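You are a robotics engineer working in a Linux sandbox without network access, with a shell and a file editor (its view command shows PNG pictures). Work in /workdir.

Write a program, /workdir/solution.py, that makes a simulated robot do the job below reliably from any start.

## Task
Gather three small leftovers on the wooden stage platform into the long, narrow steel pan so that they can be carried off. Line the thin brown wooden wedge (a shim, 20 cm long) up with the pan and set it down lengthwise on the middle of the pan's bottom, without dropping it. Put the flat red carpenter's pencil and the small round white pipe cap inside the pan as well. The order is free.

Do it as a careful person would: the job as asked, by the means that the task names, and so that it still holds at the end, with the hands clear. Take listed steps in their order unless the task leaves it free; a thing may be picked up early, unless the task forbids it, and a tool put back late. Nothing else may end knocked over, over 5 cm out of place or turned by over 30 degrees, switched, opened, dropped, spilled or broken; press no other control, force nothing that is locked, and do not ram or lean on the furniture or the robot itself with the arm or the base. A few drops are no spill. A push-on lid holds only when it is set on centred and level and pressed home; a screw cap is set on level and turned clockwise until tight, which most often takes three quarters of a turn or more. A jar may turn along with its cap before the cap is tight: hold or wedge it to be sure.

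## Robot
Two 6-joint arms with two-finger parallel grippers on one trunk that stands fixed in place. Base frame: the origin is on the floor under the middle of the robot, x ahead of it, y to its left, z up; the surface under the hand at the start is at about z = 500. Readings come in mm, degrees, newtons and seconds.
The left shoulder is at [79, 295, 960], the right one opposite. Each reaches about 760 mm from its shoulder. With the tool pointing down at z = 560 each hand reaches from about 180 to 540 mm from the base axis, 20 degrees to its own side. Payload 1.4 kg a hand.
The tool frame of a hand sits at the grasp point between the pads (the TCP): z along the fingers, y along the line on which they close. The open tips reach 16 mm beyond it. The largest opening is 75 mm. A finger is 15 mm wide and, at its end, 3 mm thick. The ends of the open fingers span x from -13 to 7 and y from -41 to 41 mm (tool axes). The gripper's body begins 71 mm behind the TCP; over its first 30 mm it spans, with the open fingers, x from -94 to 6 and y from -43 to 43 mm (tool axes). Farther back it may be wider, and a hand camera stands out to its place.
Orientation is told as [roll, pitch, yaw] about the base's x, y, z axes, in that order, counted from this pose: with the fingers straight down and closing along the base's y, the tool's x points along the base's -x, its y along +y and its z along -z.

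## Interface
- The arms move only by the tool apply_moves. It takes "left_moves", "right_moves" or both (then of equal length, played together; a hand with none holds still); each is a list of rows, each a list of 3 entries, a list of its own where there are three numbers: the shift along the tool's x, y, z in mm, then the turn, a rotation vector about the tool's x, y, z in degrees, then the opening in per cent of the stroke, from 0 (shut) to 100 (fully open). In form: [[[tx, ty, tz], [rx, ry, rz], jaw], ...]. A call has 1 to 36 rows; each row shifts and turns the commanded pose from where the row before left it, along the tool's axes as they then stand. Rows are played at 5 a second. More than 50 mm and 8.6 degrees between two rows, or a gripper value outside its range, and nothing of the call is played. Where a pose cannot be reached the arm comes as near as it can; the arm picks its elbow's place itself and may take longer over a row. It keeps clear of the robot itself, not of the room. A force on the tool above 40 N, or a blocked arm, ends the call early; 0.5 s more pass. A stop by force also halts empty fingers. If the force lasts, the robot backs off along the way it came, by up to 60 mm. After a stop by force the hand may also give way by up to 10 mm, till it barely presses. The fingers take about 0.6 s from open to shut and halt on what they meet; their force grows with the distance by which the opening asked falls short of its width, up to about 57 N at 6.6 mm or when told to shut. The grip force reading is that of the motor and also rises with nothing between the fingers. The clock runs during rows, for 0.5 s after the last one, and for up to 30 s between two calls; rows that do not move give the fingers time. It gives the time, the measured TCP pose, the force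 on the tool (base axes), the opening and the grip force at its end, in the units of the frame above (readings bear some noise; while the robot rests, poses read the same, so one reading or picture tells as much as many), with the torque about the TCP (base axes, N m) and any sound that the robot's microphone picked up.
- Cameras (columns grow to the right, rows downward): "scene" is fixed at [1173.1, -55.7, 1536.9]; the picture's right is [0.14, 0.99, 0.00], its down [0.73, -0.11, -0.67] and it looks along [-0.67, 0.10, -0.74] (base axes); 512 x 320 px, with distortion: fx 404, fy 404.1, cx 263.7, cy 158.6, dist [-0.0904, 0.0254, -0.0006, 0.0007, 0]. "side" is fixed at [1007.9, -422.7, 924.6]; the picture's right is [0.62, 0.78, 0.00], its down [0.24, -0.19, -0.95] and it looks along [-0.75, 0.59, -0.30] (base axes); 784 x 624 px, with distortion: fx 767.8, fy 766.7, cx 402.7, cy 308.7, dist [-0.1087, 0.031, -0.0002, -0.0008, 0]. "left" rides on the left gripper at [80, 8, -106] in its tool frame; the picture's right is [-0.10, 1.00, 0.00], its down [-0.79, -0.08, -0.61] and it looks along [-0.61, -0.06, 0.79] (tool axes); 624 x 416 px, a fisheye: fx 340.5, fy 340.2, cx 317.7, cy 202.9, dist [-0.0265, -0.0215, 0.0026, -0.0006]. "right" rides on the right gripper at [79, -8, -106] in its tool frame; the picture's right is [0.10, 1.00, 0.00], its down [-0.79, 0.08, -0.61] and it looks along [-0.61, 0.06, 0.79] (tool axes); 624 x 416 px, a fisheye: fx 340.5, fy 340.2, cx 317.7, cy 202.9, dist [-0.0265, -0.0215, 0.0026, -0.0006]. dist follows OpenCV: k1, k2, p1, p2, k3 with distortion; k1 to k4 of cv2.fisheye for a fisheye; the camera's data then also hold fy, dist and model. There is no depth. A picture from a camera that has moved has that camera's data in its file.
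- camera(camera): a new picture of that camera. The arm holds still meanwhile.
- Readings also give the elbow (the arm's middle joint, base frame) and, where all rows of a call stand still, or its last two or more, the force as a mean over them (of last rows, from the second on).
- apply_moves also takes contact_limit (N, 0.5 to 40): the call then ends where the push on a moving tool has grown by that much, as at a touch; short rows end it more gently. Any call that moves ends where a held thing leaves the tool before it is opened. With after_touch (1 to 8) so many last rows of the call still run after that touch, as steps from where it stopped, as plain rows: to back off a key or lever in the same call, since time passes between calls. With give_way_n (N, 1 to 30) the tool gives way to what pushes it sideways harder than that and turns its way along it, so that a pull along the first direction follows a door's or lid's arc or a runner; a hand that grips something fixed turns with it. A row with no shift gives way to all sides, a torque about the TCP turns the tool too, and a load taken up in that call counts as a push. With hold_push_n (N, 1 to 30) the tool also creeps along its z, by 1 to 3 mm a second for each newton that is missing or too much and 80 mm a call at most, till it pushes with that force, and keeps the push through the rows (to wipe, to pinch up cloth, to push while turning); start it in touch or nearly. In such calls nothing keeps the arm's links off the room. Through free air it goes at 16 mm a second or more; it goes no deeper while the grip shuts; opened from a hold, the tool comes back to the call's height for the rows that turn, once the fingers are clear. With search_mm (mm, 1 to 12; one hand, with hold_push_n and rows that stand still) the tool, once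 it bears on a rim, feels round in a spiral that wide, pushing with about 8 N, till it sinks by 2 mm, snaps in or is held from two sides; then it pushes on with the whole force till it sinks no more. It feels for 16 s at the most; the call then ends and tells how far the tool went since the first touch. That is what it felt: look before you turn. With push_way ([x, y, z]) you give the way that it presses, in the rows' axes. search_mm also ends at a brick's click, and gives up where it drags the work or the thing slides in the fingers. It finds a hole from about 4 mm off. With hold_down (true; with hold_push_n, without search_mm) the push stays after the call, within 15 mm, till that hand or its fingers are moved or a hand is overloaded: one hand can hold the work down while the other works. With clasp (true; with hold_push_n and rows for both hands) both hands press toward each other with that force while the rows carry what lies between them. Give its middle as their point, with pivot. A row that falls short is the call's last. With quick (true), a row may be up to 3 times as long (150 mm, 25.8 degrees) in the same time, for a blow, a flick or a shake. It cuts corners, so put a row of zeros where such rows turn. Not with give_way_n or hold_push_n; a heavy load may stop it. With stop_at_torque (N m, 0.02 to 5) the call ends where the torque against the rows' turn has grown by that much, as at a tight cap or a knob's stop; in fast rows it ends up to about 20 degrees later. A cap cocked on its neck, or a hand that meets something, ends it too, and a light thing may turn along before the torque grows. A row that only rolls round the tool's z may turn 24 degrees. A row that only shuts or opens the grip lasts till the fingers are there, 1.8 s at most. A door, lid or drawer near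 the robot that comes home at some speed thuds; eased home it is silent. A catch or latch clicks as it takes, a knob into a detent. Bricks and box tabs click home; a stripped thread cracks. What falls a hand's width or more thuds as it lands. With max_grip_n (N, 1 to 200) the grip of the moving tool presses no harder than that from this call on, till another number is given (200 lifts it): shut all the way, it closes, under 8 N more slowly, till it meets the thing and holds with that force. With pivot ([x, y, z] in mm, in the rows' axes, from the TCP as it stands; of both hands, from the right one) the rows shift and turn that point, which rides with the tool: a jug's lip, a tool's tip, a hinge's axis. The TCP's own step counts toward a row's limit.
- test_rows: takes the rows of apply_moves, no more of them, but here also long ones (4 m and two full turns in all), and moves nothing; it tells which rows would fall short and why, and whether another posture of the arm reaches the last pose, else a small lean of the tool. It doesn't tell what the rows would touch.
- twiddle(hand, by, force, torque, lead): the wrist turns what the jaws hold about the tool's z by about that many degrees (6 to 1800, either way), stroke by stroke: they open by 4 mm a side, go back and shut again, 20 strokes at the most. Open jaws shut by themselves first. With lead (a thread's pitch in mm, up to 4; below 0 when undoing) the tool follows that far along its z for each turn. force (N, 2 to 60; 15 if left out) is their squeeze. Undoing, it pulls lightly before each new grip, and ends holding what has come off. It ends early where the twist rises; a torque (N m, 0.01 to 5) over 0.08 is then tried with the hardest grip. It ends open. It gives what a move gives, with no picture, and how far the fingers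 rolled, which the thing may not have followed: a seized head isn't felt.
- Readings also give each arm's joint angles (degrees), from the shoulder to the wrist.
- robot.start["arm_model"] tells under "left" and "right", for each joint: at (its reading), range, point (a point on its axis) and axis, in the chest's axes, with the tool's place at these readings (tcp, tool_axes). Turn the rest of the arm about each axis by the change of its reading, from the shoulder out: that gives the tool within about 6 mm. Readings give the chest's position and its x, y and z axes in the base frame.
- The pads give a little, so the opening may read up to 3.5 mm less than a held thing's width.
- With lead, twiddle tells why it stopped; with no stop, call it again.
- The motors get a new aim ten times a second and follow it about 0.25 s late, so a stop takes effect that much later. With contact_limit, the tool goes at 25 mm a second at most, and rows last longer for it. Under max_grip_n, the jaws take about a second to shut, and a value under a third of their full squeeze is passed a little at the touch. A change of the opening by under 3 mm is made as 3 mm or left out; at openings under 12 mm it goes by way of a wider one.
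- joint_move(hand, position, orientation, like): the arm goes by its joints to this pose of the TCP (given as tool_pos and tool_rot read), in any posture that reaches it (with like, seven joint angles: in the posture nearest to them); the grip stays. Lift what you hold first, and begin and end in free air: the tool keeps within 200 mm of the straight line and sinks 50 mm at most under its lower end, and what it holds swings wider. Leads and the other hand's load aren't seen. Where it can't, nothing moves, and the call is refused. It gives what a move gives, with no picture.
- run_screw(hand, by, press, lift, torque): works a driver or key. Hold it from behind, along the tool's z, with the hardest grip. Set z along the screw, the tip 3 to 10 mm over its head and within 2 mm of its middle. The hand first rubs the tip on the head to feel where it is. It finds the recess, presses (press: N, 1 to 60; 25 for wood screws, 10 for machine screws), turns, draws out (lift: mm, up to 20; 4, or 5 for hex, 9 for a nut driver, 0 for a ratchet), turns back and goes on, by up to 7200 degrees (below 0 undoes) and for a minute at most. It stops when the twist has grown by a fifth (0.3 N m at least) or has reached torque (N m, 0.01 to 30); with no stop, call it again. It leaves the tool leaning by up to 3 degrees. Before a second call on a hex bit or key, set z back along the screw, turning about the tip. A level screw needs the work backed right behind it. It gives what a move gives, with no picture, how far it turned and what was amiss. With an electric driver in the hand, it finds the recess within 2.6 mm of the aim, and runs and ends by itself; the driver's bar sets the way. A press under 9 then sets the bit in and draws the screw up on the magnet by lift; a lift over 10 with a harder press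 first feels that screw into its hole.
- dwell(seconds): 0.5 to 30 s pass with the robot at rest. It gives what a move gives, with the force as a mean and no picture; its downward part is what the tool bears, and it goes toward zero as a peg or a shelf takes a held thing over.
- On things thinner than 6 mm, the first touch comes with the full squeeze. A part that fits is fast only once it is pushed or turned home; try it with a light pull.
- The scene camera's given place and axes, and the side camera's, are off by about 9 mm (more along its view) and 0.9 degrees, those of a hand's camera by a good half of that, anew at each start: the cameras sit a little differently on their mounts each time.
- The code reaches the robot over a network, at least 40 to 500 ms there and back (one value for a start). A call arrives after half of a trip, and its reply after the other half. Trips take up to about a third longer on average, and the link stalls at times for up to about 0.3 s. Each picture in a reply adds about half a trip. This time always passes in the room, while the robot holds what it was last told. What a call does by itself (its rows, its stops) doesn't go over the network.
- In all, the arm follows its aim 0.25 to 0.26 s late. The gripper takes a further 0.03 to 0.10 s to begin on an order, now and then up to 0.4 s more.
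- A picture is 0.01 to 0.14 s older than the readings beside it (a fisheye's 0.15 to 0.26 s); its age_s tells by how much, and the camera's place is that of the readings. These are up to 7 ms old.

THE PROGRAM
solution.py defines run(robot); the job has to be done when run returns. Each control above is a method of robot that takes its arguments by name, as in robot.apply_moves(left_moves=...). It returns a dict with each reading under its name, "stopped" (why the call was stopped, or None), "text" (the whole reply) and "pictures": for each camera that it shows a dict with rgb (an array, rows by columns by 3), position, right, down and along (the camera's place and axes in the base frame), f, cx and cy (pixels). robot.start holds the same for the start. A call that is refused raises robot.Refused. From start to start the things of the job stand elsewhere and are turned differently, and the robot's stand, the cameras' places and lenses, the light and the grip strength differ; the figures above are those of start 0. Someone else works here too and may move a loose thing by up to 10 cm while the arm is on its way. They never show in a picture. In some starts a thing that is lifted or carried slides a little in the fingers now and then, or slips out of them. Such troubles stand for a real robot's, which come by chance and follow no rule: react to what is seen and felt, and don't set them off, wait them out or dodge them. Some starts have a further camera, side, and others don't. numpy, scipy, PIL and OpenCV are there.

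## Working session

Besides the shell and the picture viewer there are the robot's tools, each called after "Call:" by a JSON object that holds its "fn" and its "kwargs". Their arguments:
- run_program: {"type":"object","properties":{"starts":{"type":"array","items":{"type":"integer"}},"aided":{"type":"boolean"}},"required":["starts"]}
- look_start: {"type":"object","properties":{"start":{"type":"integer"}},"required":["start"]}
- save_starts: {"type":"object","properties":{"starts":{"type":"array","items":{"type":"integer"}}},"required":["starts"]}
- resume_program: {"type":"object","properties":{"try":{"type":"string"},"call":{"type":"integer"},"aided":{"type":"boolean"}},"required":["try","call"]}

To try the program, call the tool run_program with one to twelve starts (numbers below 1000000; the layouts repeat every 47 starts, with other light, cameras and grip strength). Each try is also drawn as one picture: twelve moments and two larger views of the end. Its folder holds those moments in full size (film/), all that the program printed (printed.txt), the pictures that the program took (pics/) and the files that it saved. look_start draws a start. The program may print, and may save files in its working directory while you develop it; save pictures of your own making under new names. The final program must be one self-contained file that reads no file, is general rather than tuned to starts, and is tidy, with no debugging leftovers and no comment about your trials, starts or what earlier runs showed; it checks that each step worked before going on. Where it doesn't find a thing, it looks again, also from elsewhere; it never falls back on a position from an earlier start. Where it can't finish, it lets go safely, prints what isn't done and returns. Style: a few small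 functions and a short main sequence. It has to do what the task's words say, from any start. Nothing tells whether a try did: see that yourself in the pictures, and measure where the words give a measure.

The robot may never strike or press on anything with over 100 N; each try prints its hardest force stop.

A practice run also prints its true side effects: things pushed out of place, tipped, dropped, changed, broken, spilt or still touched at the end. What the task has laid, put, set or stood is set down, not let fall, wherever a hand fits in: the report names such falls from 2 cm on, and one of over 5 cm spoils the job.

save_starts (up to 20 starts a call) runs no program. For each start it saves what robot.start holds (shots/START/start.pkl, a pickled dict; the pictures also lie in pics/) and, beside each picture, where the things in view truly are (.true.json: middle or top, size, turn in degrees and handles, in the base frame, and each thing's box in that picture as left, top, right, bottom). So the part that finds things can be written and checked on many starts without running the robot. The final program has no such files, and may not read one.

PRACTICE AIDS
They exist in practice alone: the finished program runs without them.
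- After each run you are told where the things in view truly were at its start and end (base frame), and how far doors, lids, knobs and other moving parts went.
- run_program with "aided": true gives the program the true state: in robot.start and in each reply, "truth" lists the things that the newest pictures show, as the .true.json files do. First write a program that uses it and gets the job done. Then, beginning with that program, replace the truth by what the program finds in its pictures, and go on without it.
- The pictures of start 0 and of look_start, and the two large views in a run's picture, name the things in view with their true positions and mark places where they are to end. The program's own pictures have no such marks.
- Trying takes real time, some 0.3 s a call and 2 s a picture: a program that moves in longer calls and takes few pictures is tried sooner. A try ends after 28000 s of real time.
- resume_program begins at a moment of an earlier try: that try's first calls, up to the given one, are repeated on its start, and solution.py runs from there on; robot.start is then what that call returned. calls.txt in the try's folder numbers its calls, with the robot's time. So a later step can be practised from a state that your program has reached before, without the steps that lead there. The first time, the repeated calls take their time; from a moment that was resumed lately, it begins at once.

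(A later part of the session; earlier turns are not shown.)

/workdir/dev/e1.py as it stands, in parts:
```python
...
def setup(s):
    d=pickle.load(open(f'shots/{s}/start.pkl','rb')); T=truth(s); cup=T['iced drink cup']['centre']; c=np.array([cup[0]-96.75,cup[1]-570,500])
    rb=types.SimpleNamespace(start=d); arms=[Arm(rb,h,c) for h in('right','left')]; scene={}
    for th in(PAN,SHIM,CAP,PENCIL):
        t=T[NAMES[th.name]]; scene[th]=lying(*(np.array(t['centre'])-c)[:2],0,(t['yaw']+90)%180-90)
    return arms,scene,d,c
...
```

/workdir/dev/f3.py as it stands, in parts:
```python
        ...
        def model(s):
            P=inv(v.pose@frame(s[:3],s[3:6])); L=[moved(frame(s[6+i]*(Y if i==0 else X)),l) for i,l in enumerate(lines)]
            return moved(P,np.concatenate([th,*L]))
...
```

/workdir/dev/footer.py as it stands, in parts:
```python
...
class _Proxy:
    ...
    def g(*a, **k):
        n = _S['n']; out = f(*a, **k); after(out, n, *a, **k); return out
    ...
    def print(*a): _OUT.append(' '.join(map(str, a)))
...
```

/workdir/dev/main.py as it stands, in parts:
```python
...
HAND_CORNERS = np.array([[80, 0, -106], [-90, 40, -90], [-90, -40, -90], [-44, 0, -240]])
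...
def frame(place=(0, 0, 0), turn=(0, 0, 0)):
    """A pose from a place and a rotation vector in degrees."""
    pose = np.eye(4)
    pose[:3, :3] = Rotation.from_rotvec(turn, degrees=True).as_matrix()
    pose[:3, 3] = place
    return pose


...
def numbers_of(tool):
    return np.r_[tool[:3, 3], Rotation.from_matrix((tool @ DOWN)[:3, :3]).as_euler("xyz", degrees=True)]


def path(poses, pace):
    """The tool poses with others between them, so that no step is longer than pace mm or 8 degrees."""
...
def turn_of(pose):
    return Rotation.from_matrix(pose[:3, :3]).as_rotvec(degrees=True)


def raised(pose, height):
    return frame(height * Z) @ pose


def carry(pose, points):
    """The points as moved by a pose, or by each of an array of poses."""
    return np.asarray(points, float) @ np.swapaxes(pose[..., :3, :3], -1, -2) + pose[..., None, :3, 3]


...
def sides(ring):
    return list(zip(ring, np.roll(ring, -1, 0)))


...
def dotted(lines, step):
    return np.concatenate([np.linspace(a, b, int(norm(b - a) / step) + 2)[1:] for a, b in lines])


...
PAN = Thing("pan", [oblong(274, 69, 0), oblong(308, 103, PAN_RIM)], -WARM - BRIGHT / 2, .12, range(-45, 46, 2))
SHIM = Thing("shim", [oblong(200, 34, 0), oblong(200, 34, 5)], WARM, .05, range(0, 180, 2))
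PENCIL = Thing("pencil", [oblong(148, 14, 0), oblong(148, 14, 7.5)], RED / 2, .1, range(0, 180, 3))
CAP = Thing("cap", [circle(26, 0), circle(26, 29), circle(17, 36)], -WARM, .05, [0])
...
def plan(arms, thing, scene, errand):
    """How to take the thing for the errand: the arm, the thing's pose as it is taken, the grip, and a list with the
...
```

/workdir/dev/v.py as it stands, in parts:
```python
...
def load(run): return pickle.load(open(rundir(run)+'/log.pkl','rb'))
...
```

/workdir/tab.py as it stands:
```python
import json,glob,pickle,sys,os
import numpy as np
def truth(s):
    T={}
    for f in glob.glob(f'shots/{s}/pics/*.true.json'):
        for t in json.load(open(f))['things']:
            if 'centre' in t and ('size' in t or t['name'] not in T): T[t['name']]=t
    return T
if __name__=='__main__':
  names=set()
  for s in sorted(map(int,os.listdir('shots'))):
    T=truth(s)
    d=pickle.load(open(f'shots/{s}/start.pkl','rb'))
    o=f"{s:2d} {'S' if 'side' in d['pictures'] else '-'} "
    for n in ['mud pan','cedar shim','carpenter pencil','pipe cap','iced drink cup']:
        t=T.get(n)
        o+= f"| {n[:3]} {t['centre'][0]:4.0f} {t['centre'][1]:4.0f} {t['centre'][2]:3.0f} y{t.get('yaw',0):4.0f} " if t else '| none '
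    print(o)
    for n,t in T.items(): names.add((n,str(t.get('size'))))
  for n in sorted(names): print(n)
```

```bash
cd /workdir; cat > dev/db.py <<'E'
"""dead-band analysis: commanded joints vs readings"""
import sys,glob,types; sys.path[:0]=['dev','.']
from v import *
np.set_printoptions(precision=1,suppress=True,linewidth=200)
J=[0,1,3,4,5,6]
def fk(model,q,chest):
    turns=np.insert(q,2,0)-np.array(model['at']); P=frame(chest)
    for t,a,p in zip(turns,np.array(model['axis']),np.array(model['point'])): P=P@frame(p,t*a)@frame(-p)
    return P@frame(model['tcp'],Rotation.from_matrix(np.transpose(model['tool_axes'])).as_rotvec(degrees=True))
def tw(A,B): return np.r_[B[:3,3]-A[:3,3],Rotation.from_matrix(B[:3,:3]@A[:3,:3].T).as_rotvec(degrees=True)]
def jac(model,q,chest):
    P=fk(model,q,chest); return np.array([tw(P,fk(model,q+d*.01,chest))*100 for d in np.eye(6)]).T
def ik(model,T,q,chest):
    for _ in range(8):
        d=np.linalg.lstsq(jac(model,q,chest),tw(fk(model,q,chest),T),rcond=1e-4)[0]; q=q+d*min(1,15/abs(d).max())
        if abs(d).max()<.01: break
    return q
def series(run):
    st,c,LOG=load(run); out={'left':[],'right':[]}; S={}
    for s in out:
        q=np.array(st[s+'_joint angles'])[J]; S[s]=[fk(st['arm_model'][s],q,st['chest position']),q]
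    for e in LOG:
        if e[0]!='move': continue
        k,r=e[2],e[3]; s='left' if 'left_moves' in k else 'right'; M=st['arm_model'][s]; ch=r['chest position']; aim,qc=S[s]; q=np.array(r[s+'_joint angles'])[J]
        odd=bool(r['stopped'] or 'out of reach' in r['text'] or 'hold_push_n' in k); tr=[]
        if odd: aim,qc=fk(M,q,ch),q
        else:
            for t,w,_ in k[s+'_moves']:
                aim=aim@frame(t,w); qc=ik(M,aim,qc,ch); tr.append(qc)
        S[s]=[aim,qc]; out[s].append(dict(n=e[1],q=q,qc=qc,tr=tr,odd=odd,J=jac(M,q,ch),F=r[s+'_force'],T=r[s+'_ft_torque'],jaw=r[s+'_opening']))
    return out
if __name__=='__main__':
    o=series(sys.argv[1])[sys.argv[2]]; a,b=map(int,sys.argv[3:5]); p=o[0]
    for x in o:
        if a<=x['n']<=b: print(x['n'],'odd' if x['odd'] else '','dcmd',x['qc']-p['qc'],'dq',x['q']-p['q'],'e',x['qc']-x['q'])
        p=x
E
python dev/db.py 33 left 6 32;  python dev/db.py 16 left 150 171
```

```text
6  dcmd [ 31.2  46.2 -66.1  24.5  11.1 -58.3] dq [ 31.1  45.3 -65.4  23.9  10.4 -57.8] e [ 0.2  0.6 -0.5  0.6  0.4 -0.5]
8  dcmd [ -5.4 -13.   22.9 -10.5 -12.7  87.7] dq [ -5.  -11.8  22.   -9.7 -12.2  87. ] e [-0.1 -0.6  0.4 -0.2 -0.2  0.2]
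10  dcmd [-23.5 -35.8  47.  -19.5   3.  -23. ] dq [-23.4 -36.1  47.3 -19.5   2.6 -22.5] e [-0.3 -0.4  0.1 -0.2  0.2 -0.3]
11  dcmd [  9.6  68.  -52.8 -31.9 -40.3 -62.1] dq [  9.6  67.  -53.  -32.1 -39.8 -62. ] e [-0.3  0.6  0.3 -0.  -0.3 -0.4]
13  dcmd [ 17.4  16.5 -26.4  -0.1   4.8  19.7] dq [ 17.   16.3 -25.5  -1.    4.2  18.9] e [ 0.1  0.8 -0.6  0.8  0.3  0.4]
14  dcmd [ 1.1 -0.8  5.3 -5.1 -0.1  2.4] dq [ 1.1  0.6  4.5 -4.1  0.1  2.5] e [ 0.1 -0.7  0.2 -0.2  0.1  0.2]
15  dcmd [-0.1  5.6 -6.5 -0.8 -0.2 -0.3] dq [-0.1  4.2 -5.5 -1.3  0.   0. ] e [ 0.   0.8 -0.8  0.4 -0.1 -0.1]
17  dcmd [ -0.2 -17.5  16.    1.3  -0.   -0.1] dq [ -0.2 -15.6  14.2   1.9   0.   -0.1] e [ 0.  -1.2  1.  -0.3 -0.1 -0.1]
18  dcmd [-26.6 -73.2  64.1  41.2  32.5  41.6] dq [-26.6 -73.7  64.8  40.5  32.3  41. ] e [ 0.  -0.7  0.4  0.4  0.1  0.5]
22  dcmd [ 33.1  58.9 -88.6  34.6  16.3 -55. ] dq [ 33.   57.7 -87.8  34.6  16.1 -54.3] e [ 0.1  0.5 -0.5  0.4  0.3 -0.2]
24  dcmd [ -5.1 -16.5  33.1 -16.9 -16.4  82.4] dq [ -4.9 -15.2  32.2 -16.4 -15.7  81.7] e [-0.1 -0.8  0.4 -0.1 -0.4  0.4]
26  dcmd [-27.5 -42.9  58.3 -22.9   3.2 -26.9] dq [-27.2 -43.   58.6 -23.1   2.8 -26.2] e [-0.4 -0.7  0.2  0.1  0.  -0.2]
27  dcmd [  8.1  70.3 -55.4 -31.8 -40.1 -63.5] dq [  7.9  68.8 -55.6 -31.3 -39.7 -63.5] e [-0.2  0.8  0.4 -0.4 -0.4 -0.2]
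29  dcmd [ 17.6  16.4 -26.8   0.6   5.   19.7] dq [ 17.4  16.8 -27.4   0.6   4.5  19.1] e [-0.   0.4  1.  -0.4  0.2  0.4]
30  dcmd [ 1.  -1.2  6.7 -6.5 -0.2  2.5] dq [ 0.8  0.5  6.9 -5.9 -0.1  2.5] e [ 0.2 -1.3  0.8 -1.   0.1  0.5]
31  dcmd [ -0.2 -11.7  10.2   3.   -0.1  -0.5] dq [ -0.1 -12.1  10.8   1.7   0.    0. ] e [ 0.1 -0.9  0.2  0.3 -0.  -0. ]
32  dcmd [-25.6 -73.7  63.6  39.5  33.5  42. ] dq [-25.6 -74.1  63.1  39.7  33.2  41.2] e [ 0.1 -0.5  0.6  0.1  0.2  0.8]
150  dcmd [ 45.6  53.8 -23.9 -48.8 -14.5 -12.1] dq [ 45.5  52.8 -23.7 -47.9 -14.4 -12.3] e [ 0.1  0.3 -1.6  1.3 -0.1  0.3]
152  dcmd [  2.2  21.3 -39.5  18.8   3.5   0.9] dq [  2.3  21.5 -40.   18.9   3.1   0.9] e [ 0.   0.1 -1.   1.2  0.3  0.3]
153  dcmd [-0.1  2.7 -2.8  0.4  0.4  0.1] dq [ 0.   2.6 -2.4  0.   0.3  0. ] e [-0.   0.2 -1.4  1.6  0.4  0.4]
154  dcmd [-0.1  3.5 -3.1 -0.2  0.1  0.1] dq [ 0.   3.5 -3.4  0.3  0.3  0.1] e [-0.1  0.2 -1.1  1.1  0.3  0.4]
156  dcmd [-0.3  2.6 -3.7  0.4 -0.2  0. ] dq [-0.1  2.7 -4.3  0.8  0.   0.2] e [-0.3  0.1 -0.5  0.6  0.1  0.3]
157  dcmd [-0.2  2.6 -1.9 -0.6 -0.2 -0.1] dq [-0.1  2.6 -1.8 -0.6  0.   0. ] e [-0.4  0.1 -0.6  0.6 -0.1  0.1]
158  dcmd [-0.1  4.4 -5.1  0.5 -0.2 -0.1] dq [-0.2  4.6 -5.3  0.8 -0.3 -0.1] e [-0.3 -0.1 -0.4  0.3 -0.   0.1]
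159  dcmd [ 0. -0.  0. -0.  0. -0.] dq [ 0.   0.2 -0.4 -0.4 -0.2  0. ] e [-0.3 -0.3  0.   0.7  0.2  0.1]
160  dcmd [  0.2 -19.7  15.9   3.4  -0.2  -0.2] dq [  0.1 -18.6  17.    2.    0.1  -0.1] e [-0.2 -1.4 -1.1  2.1 -0.1  0. ]
161  dcmd [-15.1   1.8  -9.6  27.5  28.8 112.9] dq [-15.    0.3  -9.7  28.4  28.4 112.1] e [-0.2  0.1 -1.   1.2  0.3  0.8]
163  dcmd [-0.5  3.1  1.1 -3.3  0.2 -0.5] dq [-0.4  2.8  1.4 -3.6  0.4  0.1] e [-0.3  0.4 -1.4  1.5  0.1  0.2]
164  dcmd [-0.3  4.4 -4.9  1.1  0.   0.2] dq [-0.3  4.2 -4.4  1.   0.   0. ] e [-0.3  0.5 -1.9  1.7  0.1  0.5]
165  dcmd [ 0.   3.8 -3.9 -0.2  0.   0.2] dq [ 0.   3.9 -4.1  0.1  0.   0. ] e [-0.3  0.4 -1.7  1.4  0.1  0.7]
166  dcmd [ 0.   3.5 -3.5 -0.1  0.   0.2] dq [ 0.   4.2 -5.4  1.1  0.   0.1] e [-0.3 -0.3  0.2  0.2  0.1  0.8]
167  dcmd [ 0.   2.6 -1.9 -0.8  0.   0.1] dq [ 0.   1.8 -0.3 -2.  -0.1  0.5] e [-0.3  0.5 -1.4  1.4  0.3  0.4]
168  dcmd [ 0.   3.9 -6.   2.5  0.1 -0.4] dq [ 0.   6.1 -8.6  4.   0.1 -0.1] e [-0.3 -1.6  1.2 -0.1  0.3  0.2]
169 odd dcmd [  0.1   8.4 -15.3   2.8  -0.3  -0.3] dq [ -0.2   6.8 -14.1   2.7   0.   -0.1] e [0. 0. 0. 0. 0. 0.]
170  dcmd [  0.2 -24.1  27.3  -3.1  -0.    0.2] dq [  0.2 -20.6  23.8  -1.    0.1   0.1] e [-0.  -3.5  3.5 -2.1 -0.1  0.1]
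171  dcmd [-28.8 -76.9  77.    1.7 -17.5 -98.8] dq [-27.2 -77.   80.3   1.1 -15.8 -96.7] e [-1.6 -3.4  0.2 -1.5 -1.8 -2. ]/workdir/dev/db.py:15: RuntimeWarning: divide by zero encountered in scalar divide
  d=np.linalg.lstsq(jac(model,q,chest),tw(fk(model,q,chest),T),rcond=1e-4)[0]; q=q+d*min(1,15/abs(d).max())
/workdir/dev/db.py:15: RuntimeWarning: divide by zero encountered in scalar divide
  d=np.linalg.lstsq(jac(model,q,chest),tw(fk(model,q,chest),T),rcond=1e-4)[0]; q=q+d*min(1,15/abs(d).max())
```

```bash
cd /workdir; cat > dev/db2.py <<'E'
import sys,glob,warnings; sys.path[:0]=['dev','.']; warnings.simplefilter('ignore')
from db import *
from multiprocessing import Pool
def one(d):
    o=series(d); rows=[]; lag=[]
    for s in o:
        X_=o[s]
        for i,x in enumerate(X_):
            if x['odd'] and i and i+3<len(X_):
                dq=x['q']-X_[i-1]['q']; mv=(X_[i-1]['J']+x['J'])@dq/2
                rows.append(f"{d[-9:]} {s[0]} {x['n']} j4 {x['q'][2]:.0f} slide {norm(mv[:2]):.1f} dz {mv[2]:.1f} rot {norm(mv[3:]):.1f} Fz {x['F'][2]} next jaw {X_[i+1]['jaw']:.0f} e later {X_[i+3]['qc']-X_[i+3]['q']}")
            if not x['odd'] and len(x['tr'])>5 and i:
                l=x['J']@(x['q']-x['qc']); p=X_[i-1]; lag.append(np.r_[l[:3],(l-p['J']@(p['q']-p['qc']))[:3]])
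    return rows,np.array(lag)
if __name__=='__main__':
    R=sorted(glob.glob('runs/01[45]_start*'))
    with Pool(2) as p: out=p.map(one,R)
    for d,(rows,lag) in zip(R,out): print(d,'lag mean',lag.mean(0),'rms',np.sqrt((lag**2).mean(0)),'max',abs(lag).max(0))
    for rows,_ in out[::2]: print('\n'.join(rows))
E
OMP_NUM_THREADS=1 OPENBLAS_NUM_THREADS=1 python dev/db2.py; grep -h "low feel" runs/01[45]_*/out.txt | sed -E 's/.*miss \[([^]]*)\].*/\1/' | python -c "
import sys,numpy as np; a=np.array([list(map(float,l.split())) for l in sys.stdin]); print(len(a),a.mean(0),a.std(0),a.min(0),a.max(0))"
```

```text
runs/014_start1 lag mean [-2.8 -0.2 -7.1 -1.   0.1 -1.2] rms [4.  2.4 9.7 3.7 2.8 8.3] max [ 9.   7.2 18.8 11.   8.5 19.7]
runs/014_start16 lag mean [-50.8  -5.5 -16.4  -2.3  -1.3   0.5] rms [171.2  43.6  77.7 148.   75.3 112.3] max [811.  199.9 382.1 759.5 327.4 632.2]
runs/014_start4 lag mean [-2.6  0.9 -7.1 -0.2 -0.1  0.1] rms [3.9 2.6 9.2 3.4 2.7 6.4] max [12.   5.9 21.5 10.1  6.5 21. ]
runs/014_start7 lag mean [-2.2  0.8 -6.7 -0.6  0.3 -1. ] rms [ 4.7  3.4 10.1  5.   2.8  8.9] max [11.6 12.5 23.1 15.1  9.1 22.3]
runs/015_start16 lag mean [-3.5  0.1 -8.  -0.6  0.1 -1.2] rms [ 4.7  3.2 10.1  4.2  3.2  7.5] max [13.7  9.4 23.  15.4  7.3 22.9]
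runs/015_start21 lag mean [-3.3  1.5 -7.7 -1.1  0.7 -2. ] rms [ 4.9  2.8 11.2  4.2  3.3  8.8] max [12.8  8.1 25.7 10.2 12.9 22.1]
runs/015_start22 lag mean [-3.8  0.1 -8.4 -0.9  0.1 -1.4] rms [ 4.8  3.  10.3  4.4  3.7  7.4] max [11.8  8.3 21.5 14.2 10.  19.7]
runs/015_start25 lag mean [-3.9  0.8 -8.4 -1.1  0.4 -1.6] rms [ 5.7  2.3 11.5  4.3  2.7  7.8] max [12.7  8.1 25.8 13.9  9.  22. ]
runs/015_start33 lag mean [-1.4 -0.  -4.7 -0.7  0.  -1.2] rms [3.5 2.5 8.5 3.8 2.9 7.3] max [11.   7.5 22.  15.1  7.8 22.4]
runs/015_start4 lag mean [-3.1  0.3 -8.6 -0.6  0.  -1. ] rms [ 4.5  2.6 10.7  4.   2.8  7.7] max [11.4  7.3 19.5 10.2  7.3 20. ]
14_start1 l 20 j4 40 slide 1.2 dz -14.4 rot 0.9 Fz 8.9 next jaw 33 e later [-0.2 -2.6 -0.1  1.7 -0.3 -0.5]
14_start1 l 30 j4 86 slide 5.8 dz -14.8 rot 0.9 Fz 8.2 next jaw 42 e later [-0.6 -1.2 -0.9  0.9 -0.7 -0.5]
14_start1 l 50 j4 46 slide 1.2 dz -11.7 rot 0.2 Fz 6.9 next jaw 33 e later [ 0.2 -2.2 -0.3  1.2 -0.3 -0.3]
14_start1 l 60 j4 49 slide 2.3 dz -14.5 rot 0.1 Fz 7.3 next jaw 42 e later [ 0.5 -0.9 -2.2  3.   0.   0.2]
14_start1 l 142 j4 48 slide 1.4 dz -14.0 rot 0.9 Fz 9.3 next jaw 13 e later [ 0.4 -0.  -2.3  3.7  0.8  0.6]
14_start1 l 152 j4 51 slide 7.1 dz -11.5 rot 1.1 Fz 6.6 next jaw 22 e later [-0.8 -0.7 -1.1  1.5 -0.6 -1.2]
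14_start1 r 91 j4 41 slide 11.3 dz -17.0 rot 1.3 Fz 5.9 next jaw 60 e later [-0.7 -1.9  0.5 -0.2 -1.  -0.4]
14_start1 r 112 j4 67 slide 3.0 dz -14.0 rot 0.3 Fz 6.7 next jaw 13 e later [ 0.1 -1.9 -0.2  1.3  0.3 -0.7]
14_start1 r 122 j4 81 slide 1.6 dz -12.1 rot 0.3 Fz 6.9 next jaw 22 e later [ 0.2 -1.3 -1.4  2.6 -0.1  0.8]
14_start4 l 20 j4 49 slide 0.8 dz -10.6 rot 0.9 Fz 10.2 next jaw 33 e later [-0.  -2.3 -1.8  3.5 -0.6 -0.6]
14_start4 l 30 j4 72 slide 2.3 dz -11.9 rot 0.2 Fz 7.4 next jaw 42 e later [ 0.4 -2.1 -1.6  3.6 -0.1  0.3]
14_start4 l 91 j4 28 slide 4.4 dz -19.1 rot 0.1 Fz 0.9 next jaw 60 e later [-0.  -1.5 -1.   2.1 -0.5  0.1]
14_start4 r 61 j4 40 slide 4.8 dz -24.4 rot 0.0 Fz 7.2 next jaw 60 e later [-0.5 -1.3  0.1  0.6 -0.9 -0.3]
5_start16 l 21 j4 47 slide 0.5 dz -8.4 rot 0.7 Fz 6.4 next jaw 33 e later [ 0.5 -3.2 -0.9  3.  -0.   0.1]
5_start16 l 32 j4 98 slide 0.4 dz -7.0 rot 0.1 Fz 9.2 next jaw 42 e later [ 0.1 -0.8 -1.4  1.7 -0.1  0.3]
5_start16 l 169 j4 16 slide 24.8 dz -2.6 rot 4.6 Fz 9.7 next jaw 51 e later [ 0.  -4.1  3.2 -2.6  0.8 -0.4]
5_start16 l 187 j4 39 slide 1.4 dz -9.1 rot 0.2 Fz 8.0 next jaw 60 e later [ 0.8 -1.2 -2.8  3.9 -0.2  0.5]
5_start16 l 208 j4 43 slide 0.5 dz -4.8 rot 0.7 Fz 8.3 next jaw 13 e later [ 0.2 -2.4 -0.4  2.3  0.2  0.6]
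5_start16 l 219 j4 84 slide 1.3 dz -6.5 rot 0.1 Fz 7.2 next jaw 22 e later [-0.3 -0.4 -2.   1.9  0.  -0.2]
5_start16 r 54 j4 97 slide 0.5 dz -7.8 rot 0.5 Fz 6.8 next jaw 13 e later [ 0.  -0.2 -0.8  1.4 -0.1 -0.5]
5_start16 r 65 j4 78 slide 0.8 dz -6.0 rot 0.6 Fz 8.0 next jaw 22 e later [ 1.3 -2.3 -2.2  4.1  0.5  2. ]
5_start16 r 86 j4 119 slide 2.5 dz -1.9 rot 0.9 Fz 5.8 next jaw 13 e later [-0.1  0.5 -0.6  0.6 -0.3  0.3]
5_start16 r 106 j4 114 slide 1.9 dz -3.0 rot 0.3 Fz 5.7 next jaw 22 e later [-0.2 -0.1 -1.7  1.3 -0.6  0.1]
5_start16 r 138 j4 97 slide 7.1 dz -13.2 rot 1.2 Fz 6.0 next jaw 60 e later [-0.  -1.2 -1.1  0.9 -0.1 -0.2]
5_start22 l 21 j4 48 slide 3.9 dz -5.7 rot 0.5 Fz 3.1 next jaw 33 e later [ 0.2 -2.3 -1.1  3.  -0.7 -0.2]
5_start22 l 32 j4 66 slide 1.7 dz -8.7 rot 0.5 Fz 9.7 next jaw 42 e later [-0.5 -1.5 -2.3  4.  -0.5 -0.3]
5_start22 l 106 j4 89 slide 5.5 dz -6.2 rot 0.3 Fz 6.4 next jaw 60 e later [ 0.2 -0.2 -2.3  2.1 -0.4  0.3]
5_start22 l 138 j4 105 slide 2.5 dz -4.9 rot 0.2 Fz 3.3 next jaw 60 e later [-0.7 -0.9 -1.9  2.3 -0.4 -0.9]
5_start22 l 193 j4 50 slide 3.3 dz -4.2 rot 0.5 Fz 8.6 next jaw 13 e later [-0.3 -0.4 -1.7  3.7  0.1  0.2]
5_start22 l 204 j4 46 slide 0.4 dz -7.9 rot 0.7 Fz 6.7 next jaw 22 e later [-0.  -1.4 -2.8  4.5 -0.3 -0.1]
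5_start22 r 54 j4 106 slide 0.6 dz -6.3 rot 0.4 Fz 9.2 next jaw 13 e later [ 0.   0.4 -1.2  0.7 -0.3 -0.4]
5_start22 r 74 j4 113 slide 0.8 dz -4.7 rot 0.8 Fz 5.7 next jaw 22 e later [-0.5 -0.6 -1.4  1.6 -0.  -0.4]
5_start22 r 160 j4 58 slide 2.8 dz -5.9 rot 1.1 Fz 8.7 next jaw 13 e later [ 0.1 -1.5 -1.6  2.7 -0.3  0. ]
5_start22 r 171 j4 43 slide 0.3 dz -8.0 rot 0.7 Fz 8.6 next jaw 22 e later [ 0.8 -1.7 -1.9  3.   0.1  0.1]
5_start33 l 163 j4 103 slide 9.4 dz -10.4 rot 1.7 Fz 4.6 next jaw 60 e later [-0.5 -1.2 -0.3  0.1 -0.9 -0.4]
5_start33 l 195 j4 84 slide 2.8 dz -11.8 rot 0.2 Fz 6.0 next jaw 60 e later [ 0.4 -1.3 -1.1  2.4  0.2 -0. ]
5_start33 l 250 j4 52 slide 0.4 dz -7.0 rot 0.7 Fz 8.7 next jaw 13 e later [ 0.  -0.3 -1.   1.8  0.   0.7]
5_start33 l 261 j4 44 slide 4.8 dz -10.9 rot 0.2 Fz 10.1 next jaw 22 e later [ 0.5 -1.9 -2.1  3.8 -0.4  0.5]
5_start33 r 67 j4 46 slide 0.9 dz -7.7 rot 0.9 Fz 8.6 next jaw 13 e later [ 0.2 -2.2 -1.1  2.8  0.1 -0.8]
5_start33 r 78 j4 58 slide 1.1 dz -9.1 rot 0.7 Fz 8.4 next jaw 22 e later [ 0.6 -0.9 -2.5  3.7 -0.1  0.8]
5_start33 r 90 j4 150 slide 25.9 dz -65.0 rot 23.4 Fz -1.4 next jaw 35 e later [-0.3 -0.4 -0.  -0.1  0.2 -0.1]
5_start33 r 110 j4 117 slide 1.0 dz -5.6 rot 0.5 Fz 10.2 next jaw 13 e later [ 0.1  0.1 -0.2  0.1  0.3  0.4]
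5_start33 r 130 j4 115 slide 5.1 dz -6.6 rot 1.0 Fz 5.7 next jaw 22 e later [-1.1 -1.1 -0.7  0.4 -0.7 -1.1]
5_start33 r 217 j4 57 slide 0.6 dz -7.8 rot 0.6 Fz 7.8 next jaw 13 e later [ 0.  -1.2 -0.8  2.1 -0.  -0.1]
5_start33 r 228 j4 56 slide 0.3 dz -5.5 rot 0.7 Fz 6.8 next jaw 22 e later [ 0.8 -1.  -2.4  3.9 -0.3  1.6]
79 [ 2.26962025 -0.82151899  1.67341772] [3.18923642 2.78416276 2.80730101] [-2.6 -8.2 -8.4] [11.2  6.9  7.4]
```

```bash
cd /workdir; python - <<'E'
import sys,glob,warnings; sys.path[:0]=['dev','.']; warnings.simplefilter('ignore')
from db import *
for r,n in (('25',77),('25',87),('25',97),('33',90)):
    st,c,LOG=load(r); M=st['arm_model']['right']
    e=[e for e in LOG if e[0]=='move' and e[1]==n][0]; q=np.array(e[3]['right_joint angles'])[J]; P=fk(M,q,e[3]['chest position'])
    print(r,n,numbers_of(P),'corners',carry(P,HAND_CORNERS).round().tolist())
    o=series(r)['right']; p=[x for x in o if x['n']<n][-1]; A=fk(M,p['qc'],e[3]['chest position']); qc=p['qc']
    if n in (77,90):
      for i,(t,w,_) in enumerate(e[2]['right_moves'][:10]):
        A=A@frame(t,w); qc=ik(M,A,qc,e[3]['chest position']); print('   ',i+1,numbers_of(A),qc,carry(A,HAND_CORNERS)[0])
print(np.array(M['point']),M['tcp'],M['at'])
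E
```

```text
25 77 [ 287.4 -298.9  770.4    0.   -16.    21.8] corners [[189.0, -338.0, 850.0], [330.0, -239.0, 882.0], [359.0, -313.0, 882.0], [265.0, -308.0, 1013.0]]
    1 [ 276.6 -336.7  850.1   -1.6   -0.7    4.9] [ -6.3   5.1 130.3  43.6  91.4 -11.2] [ 195.3 -340.6  955. ]
    2 [ 278.1 -326.8  832.7   -1.2   -4.3    9.1] [ -4.3   4.2 135.5  35.9  90.1 -13.3] [ 191.1 -338.5  932.4]
    3 [ 279.7 -316.9  815.4   -0.7   -7.9   13.2] [ -2.4   3.9 140.4  27.9  88.6 -15.5] [ 188.  -337.1  909.4]
    4 [ 281.2 -307.   798.    -0.3  -11.5   17.4] [ -0.8   4.5 145.1  19.4  86.7 -17.9] [ 186.  -336.2  885.9]
    5 [ 288.8 -297.1  780.3    0.1  -15.1   21.5] [  0.5   7.3 148.1  10.4  84.5 -20.3] [ 191.2 -335.7  861.7]
    6 [ 288.4 -287.2  763.1    0.6  -18.8   25.5] [  1.6   9.7 152.4   0.8  82.  -22.8] [ 189.7 -335.5  837.7]
    7 [ 286.8 -277.4  745.9    1.   -22.4   29.6] [  2.4  13.5 156.4  -9.6  79.  -25.5] [ 188.2 -335.5  813.3]
    8 [ 287.4 -267.5  728.6    1.5  -26.1   33.6] [  2.9  19.4 159.1 -20.6  75.7 -28.2] [ 190.2 -335.3  788.5]
    9 [ 288.9 -257.6  711.3    2.   -29.8   37.5] [  3.1  26.9 160.6 -31.7  72.  -31.1] [ 194.3 -334.9  763.4]
    10 [ 290.5 -247.8  693.9    2.5  -33.5   41.4] [  3.   35.4 160.9 -42.2  67.9 -34. ] [ 199.7 -334.   738.1]
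25 87 [ 285.5 -293.2  771.2    0.4  -16.3   23.4] corners [[188.0, -336.0, 850.0], [326.0, -233.0, 883.0], [358.0, -306.0, 883.0], [263.0, -305.0, 1014.0]]
25 97 [ 280.8 -293.7  773.3    0.5  -15.7   23.1] corners [[184.0, -336.0, 854.0], [323.0, -233.0, 885.0], [354.0, -307.0, 884.0], [261.0, -304.0, 1016.0]]
33 90 [ 285.  -319.   770.1   -0.7  -15.    16.2] corners [[184.0, -347.0, 852.0], [335.0, -262.0, 880.0], [357.0, -339.0, 881.0], [265.0, -322.0, 1013.0]]
    1 [ 276.3 -330.   832.3   -0.3   -3.5    2.7] [ -6.2   5.  134.8  36.8  89.8  -8.9] [ 190.1 -333.4  933.2]
    2 [ 279.3 -324.9  816.1   -0.3   -7.     7. ] [ -5.    4.7 139.3  29.   88.9 -11.9] [ 187.6 -335.5  911.5]
    3 [ 282.4 -319.7  800.    -0.3  -10.6   11.3] [ -4.    5.1 143.7  20.9  87.5 -15. ] [ 186.  -338.3  889.5]
    4 [ 286.6 -314.6  783.9   -0.3  -14.2   15.5] [ -3.3   6.6 147.5  12.4  85.7 -18.3] [ 186.7 -341.8  867.1]
    5 [ 300.1 -309.7  767.7   -0.2  -17.7   19.8] [ -3.   10.8 148.8   3.9  83.4 -21.8] [ 198.  -346.   844.3]
    6 [ 301.1 -304.5  751.6   -0.2  -21.3   24.1] [ -3.   13.8 152.5  -5.5  80.7 -25.5] [ 197.8 -350.2  821.3]
    7 [ 300.8 -299.2  735.4   -0.2  -24.8   28.3] [ -3.5  18.  155.9 -15.5  77.3 -29.3] [ 197.6 -354.5  798. ]
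    8 [ 299.3 -293.9  719.3   -0.1  -28.4   32.6] [ -4.3  23.7 158.6 -25.8  73.5 -33.4] [ 197.4 -358.8  774.5]
    9 [ 300.5 -288.7  703.2   -0.1  -32.    36.9] [ -5.4  30.8 159.7 -35.4  69.2 -37.6] [ 201.2 -363.   750.7]
    10 [ 303.5 -283.5  687.    -0.1  -35.5   41.1] [ -6.8  38.6 159.2 -43.4  64.5 -42. ] [ 208.  -366.8  726.8]
[[  60.  -300.   -40.9]
 [  78.1 -291.5    0. ]
 [  78.1 -291.5    0. ]
 [ 219.8 -225.1  212.6]
 [ 416.  -133.2   83.4]
 [ 452.5 -116.1    9.8]
 [ 417.  -132.5  -25.9]] [373.9, -131.0, -157.2] [25.1, 36.36, 0.0, 98.23, 44.79, 89.6, 25.23]
```

```bash
cd /workdir; cat > /tmp/j4.py <<'E'
import sys,glob,warnings; sys.path[:0]=['dev','.']; warnings.simplefilter('ignore')
from db import *
from multiprocessing import Pool
def one(d):
    o=series(d); st,c,LOG=load(d); out=[]
    for s in o:
        for x in o[s]:
            if x['tr'] and max(t[2] for t in x['tr'])>146:
                t=max(x['tr'],key=lambda t:t[2]); P=fk(st['arm_model'][s],t,[0,0,960]); out.append(f"{d[-9:]} {s} {x['n']} {t} cam {carry(P,HAND_CORNERS)[0]}")
    return out
with Pool(2) as p:
    for o in p.map(one,sorted(glob.glob('runs/015_start*'))+['runs/014_start1','runs/014_start4','runs/014_start7']): print('\n'.join(o[:8]))
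E
OMP_NUM_THREADS=1 OPENBLAS_NUM_THREADS=1 python /tmp/j4.py
```

```text
5_start16 right 77 [ -0.7  27.5 155.1 -26.   72.6 -50.9] cam [ 242.2 -376.   768.5]
5_start16 right 109 [ 20.3  27.9 149.5 -23.9  79.1 -33.2] cam [ 254.7 -287.   774.2]

5_start22 right 44 [ 27.9  30.6 149.9 -23.6 102.1  32.9] cam [ 188.7 -171.5  765.5]
5_start25 right 78 [ -0.9   7.6 146.4  13.9  85.9 -18.8] cam [ 189.5 -337.6  869.2]
5_start25 right 88 [  0.    7.1 146.8  13.9  85.5 -19.2] cam [ 188.6 -335.8  869.3]
5_start25 right 98 [  0.    6.4 147.2  15.   85.6 -19. ] cam [ 184.6 -335.7  872.1]
5_start25 right 107 [  2.7  35.2 160.8 -41.7  67.6 -34.3] cam [ 199.6 -335.   738.2]
5_start25 right 109 [  6.   67.  148.1 -66.6  51.1 -41.3] cam [ 243.9 -306.8  632.5]
5_start33 left 166 [ 21.5  19.7 146.3 -12.6  86.6  -1.7] cam [223.3 236.  809.6]
5_start33 right 100 [ -2.5  29.4 157.4 -30.   72.1 -35.7] cam [ 205.9 -356.9  758.7]
5_start33 right 133 [ 10.6  26.  147.  -17.5  79.4 -20. ] cam [ 240.7 -297.2  784.8]
```

```bash
cd /workdir; cat > dev/e2.py <<'E'
"""how often is a moved thing out of reach?"""
import sys; sys.path[:0]=['dev','.']
from e1 import *
def valid(th,P,scene):
    pts=carry(P,dotted(sides(th.rings[0]),8)); x,y=pts[:,0],pts[:,1]
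    if min(x.min(),y.min())<0: return False
    if ((x>340)&(y>70)&(y<165)).any() or ((x>335)&(y>305)).any() or ((x>380)&(y>190)).any(): return False
    for o,Q in scene.items():
        if o is th: continue
        l=carry(inv(Q),pts); g=np.maximum(abs(l[:,0])-o.length/2,abs(l[:,1])-o.width/2)
        if g.min()<3: return False
    return True
def one(s):
    arms,scene0,d,c=setup(s); rng=np.random.default_rng(s); out=[]
    for th in (SHIM,CAP,PENCIL):
        n=0
        for k in range(40):
            a=rng.uniform(0,2*np.pi); r=rng.uniform(50,100); scene=dict(scene0); P=frame((r*np.cos(a),r*np.sin(a),0))@scene[th]
            if not valid(th,P,scene): continue
            scene[th]=P
            if th is not SHIM: scene[SHIM]=raised(scene[PAN],4)
            way=plan(arms,th,scene,stowings)
            if not way and th is CAP: way=plan(arms,PENCIL,scene,sweeps)
            out.append((s,th.name,bool(way),P,c)); n+=1
            if n==4: break
    return out
if __name__=='__main__':
    with Pool(2) as p: R=sum(p.map(one,range(47)),[])
    pickle.dump(R,open('/tmp/e2.pkl','wb'))
    for name in ('shim','cap','pencil'):
        A=[r for r in R if r[1]==name]; print(name,len(A),sum(not r[2] for r in A))
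        print('  ',' '.join(f"{r[0]}:({r[3][0,3]+r[4][0]:.0f},{r[3][1,3]+r[4][1]:.0f},{turn_of(r[3])[2]:.0f})" for r in A if not r[2]))
E
time OMP_NUM_THREADS=1 OPENBLAS_NUM_THREADS=1 python dev/e2.py
```

```text
shim 186 3
   33:(623,-33,-78) 33:(573,-76,-78) 33:(587,-47,-78)
cap 188 0
   
pencil 186 3
   18:(640,5,-66) 18:(635,-35,-66) 36:(623,-138,-56)
real	1m23.502s
user	2m15.387s
sys	0m24.664s
```

```bash
cd /workdir; python dev/v.py 2 0.8 33:12,16
```

```text
(no output)
```

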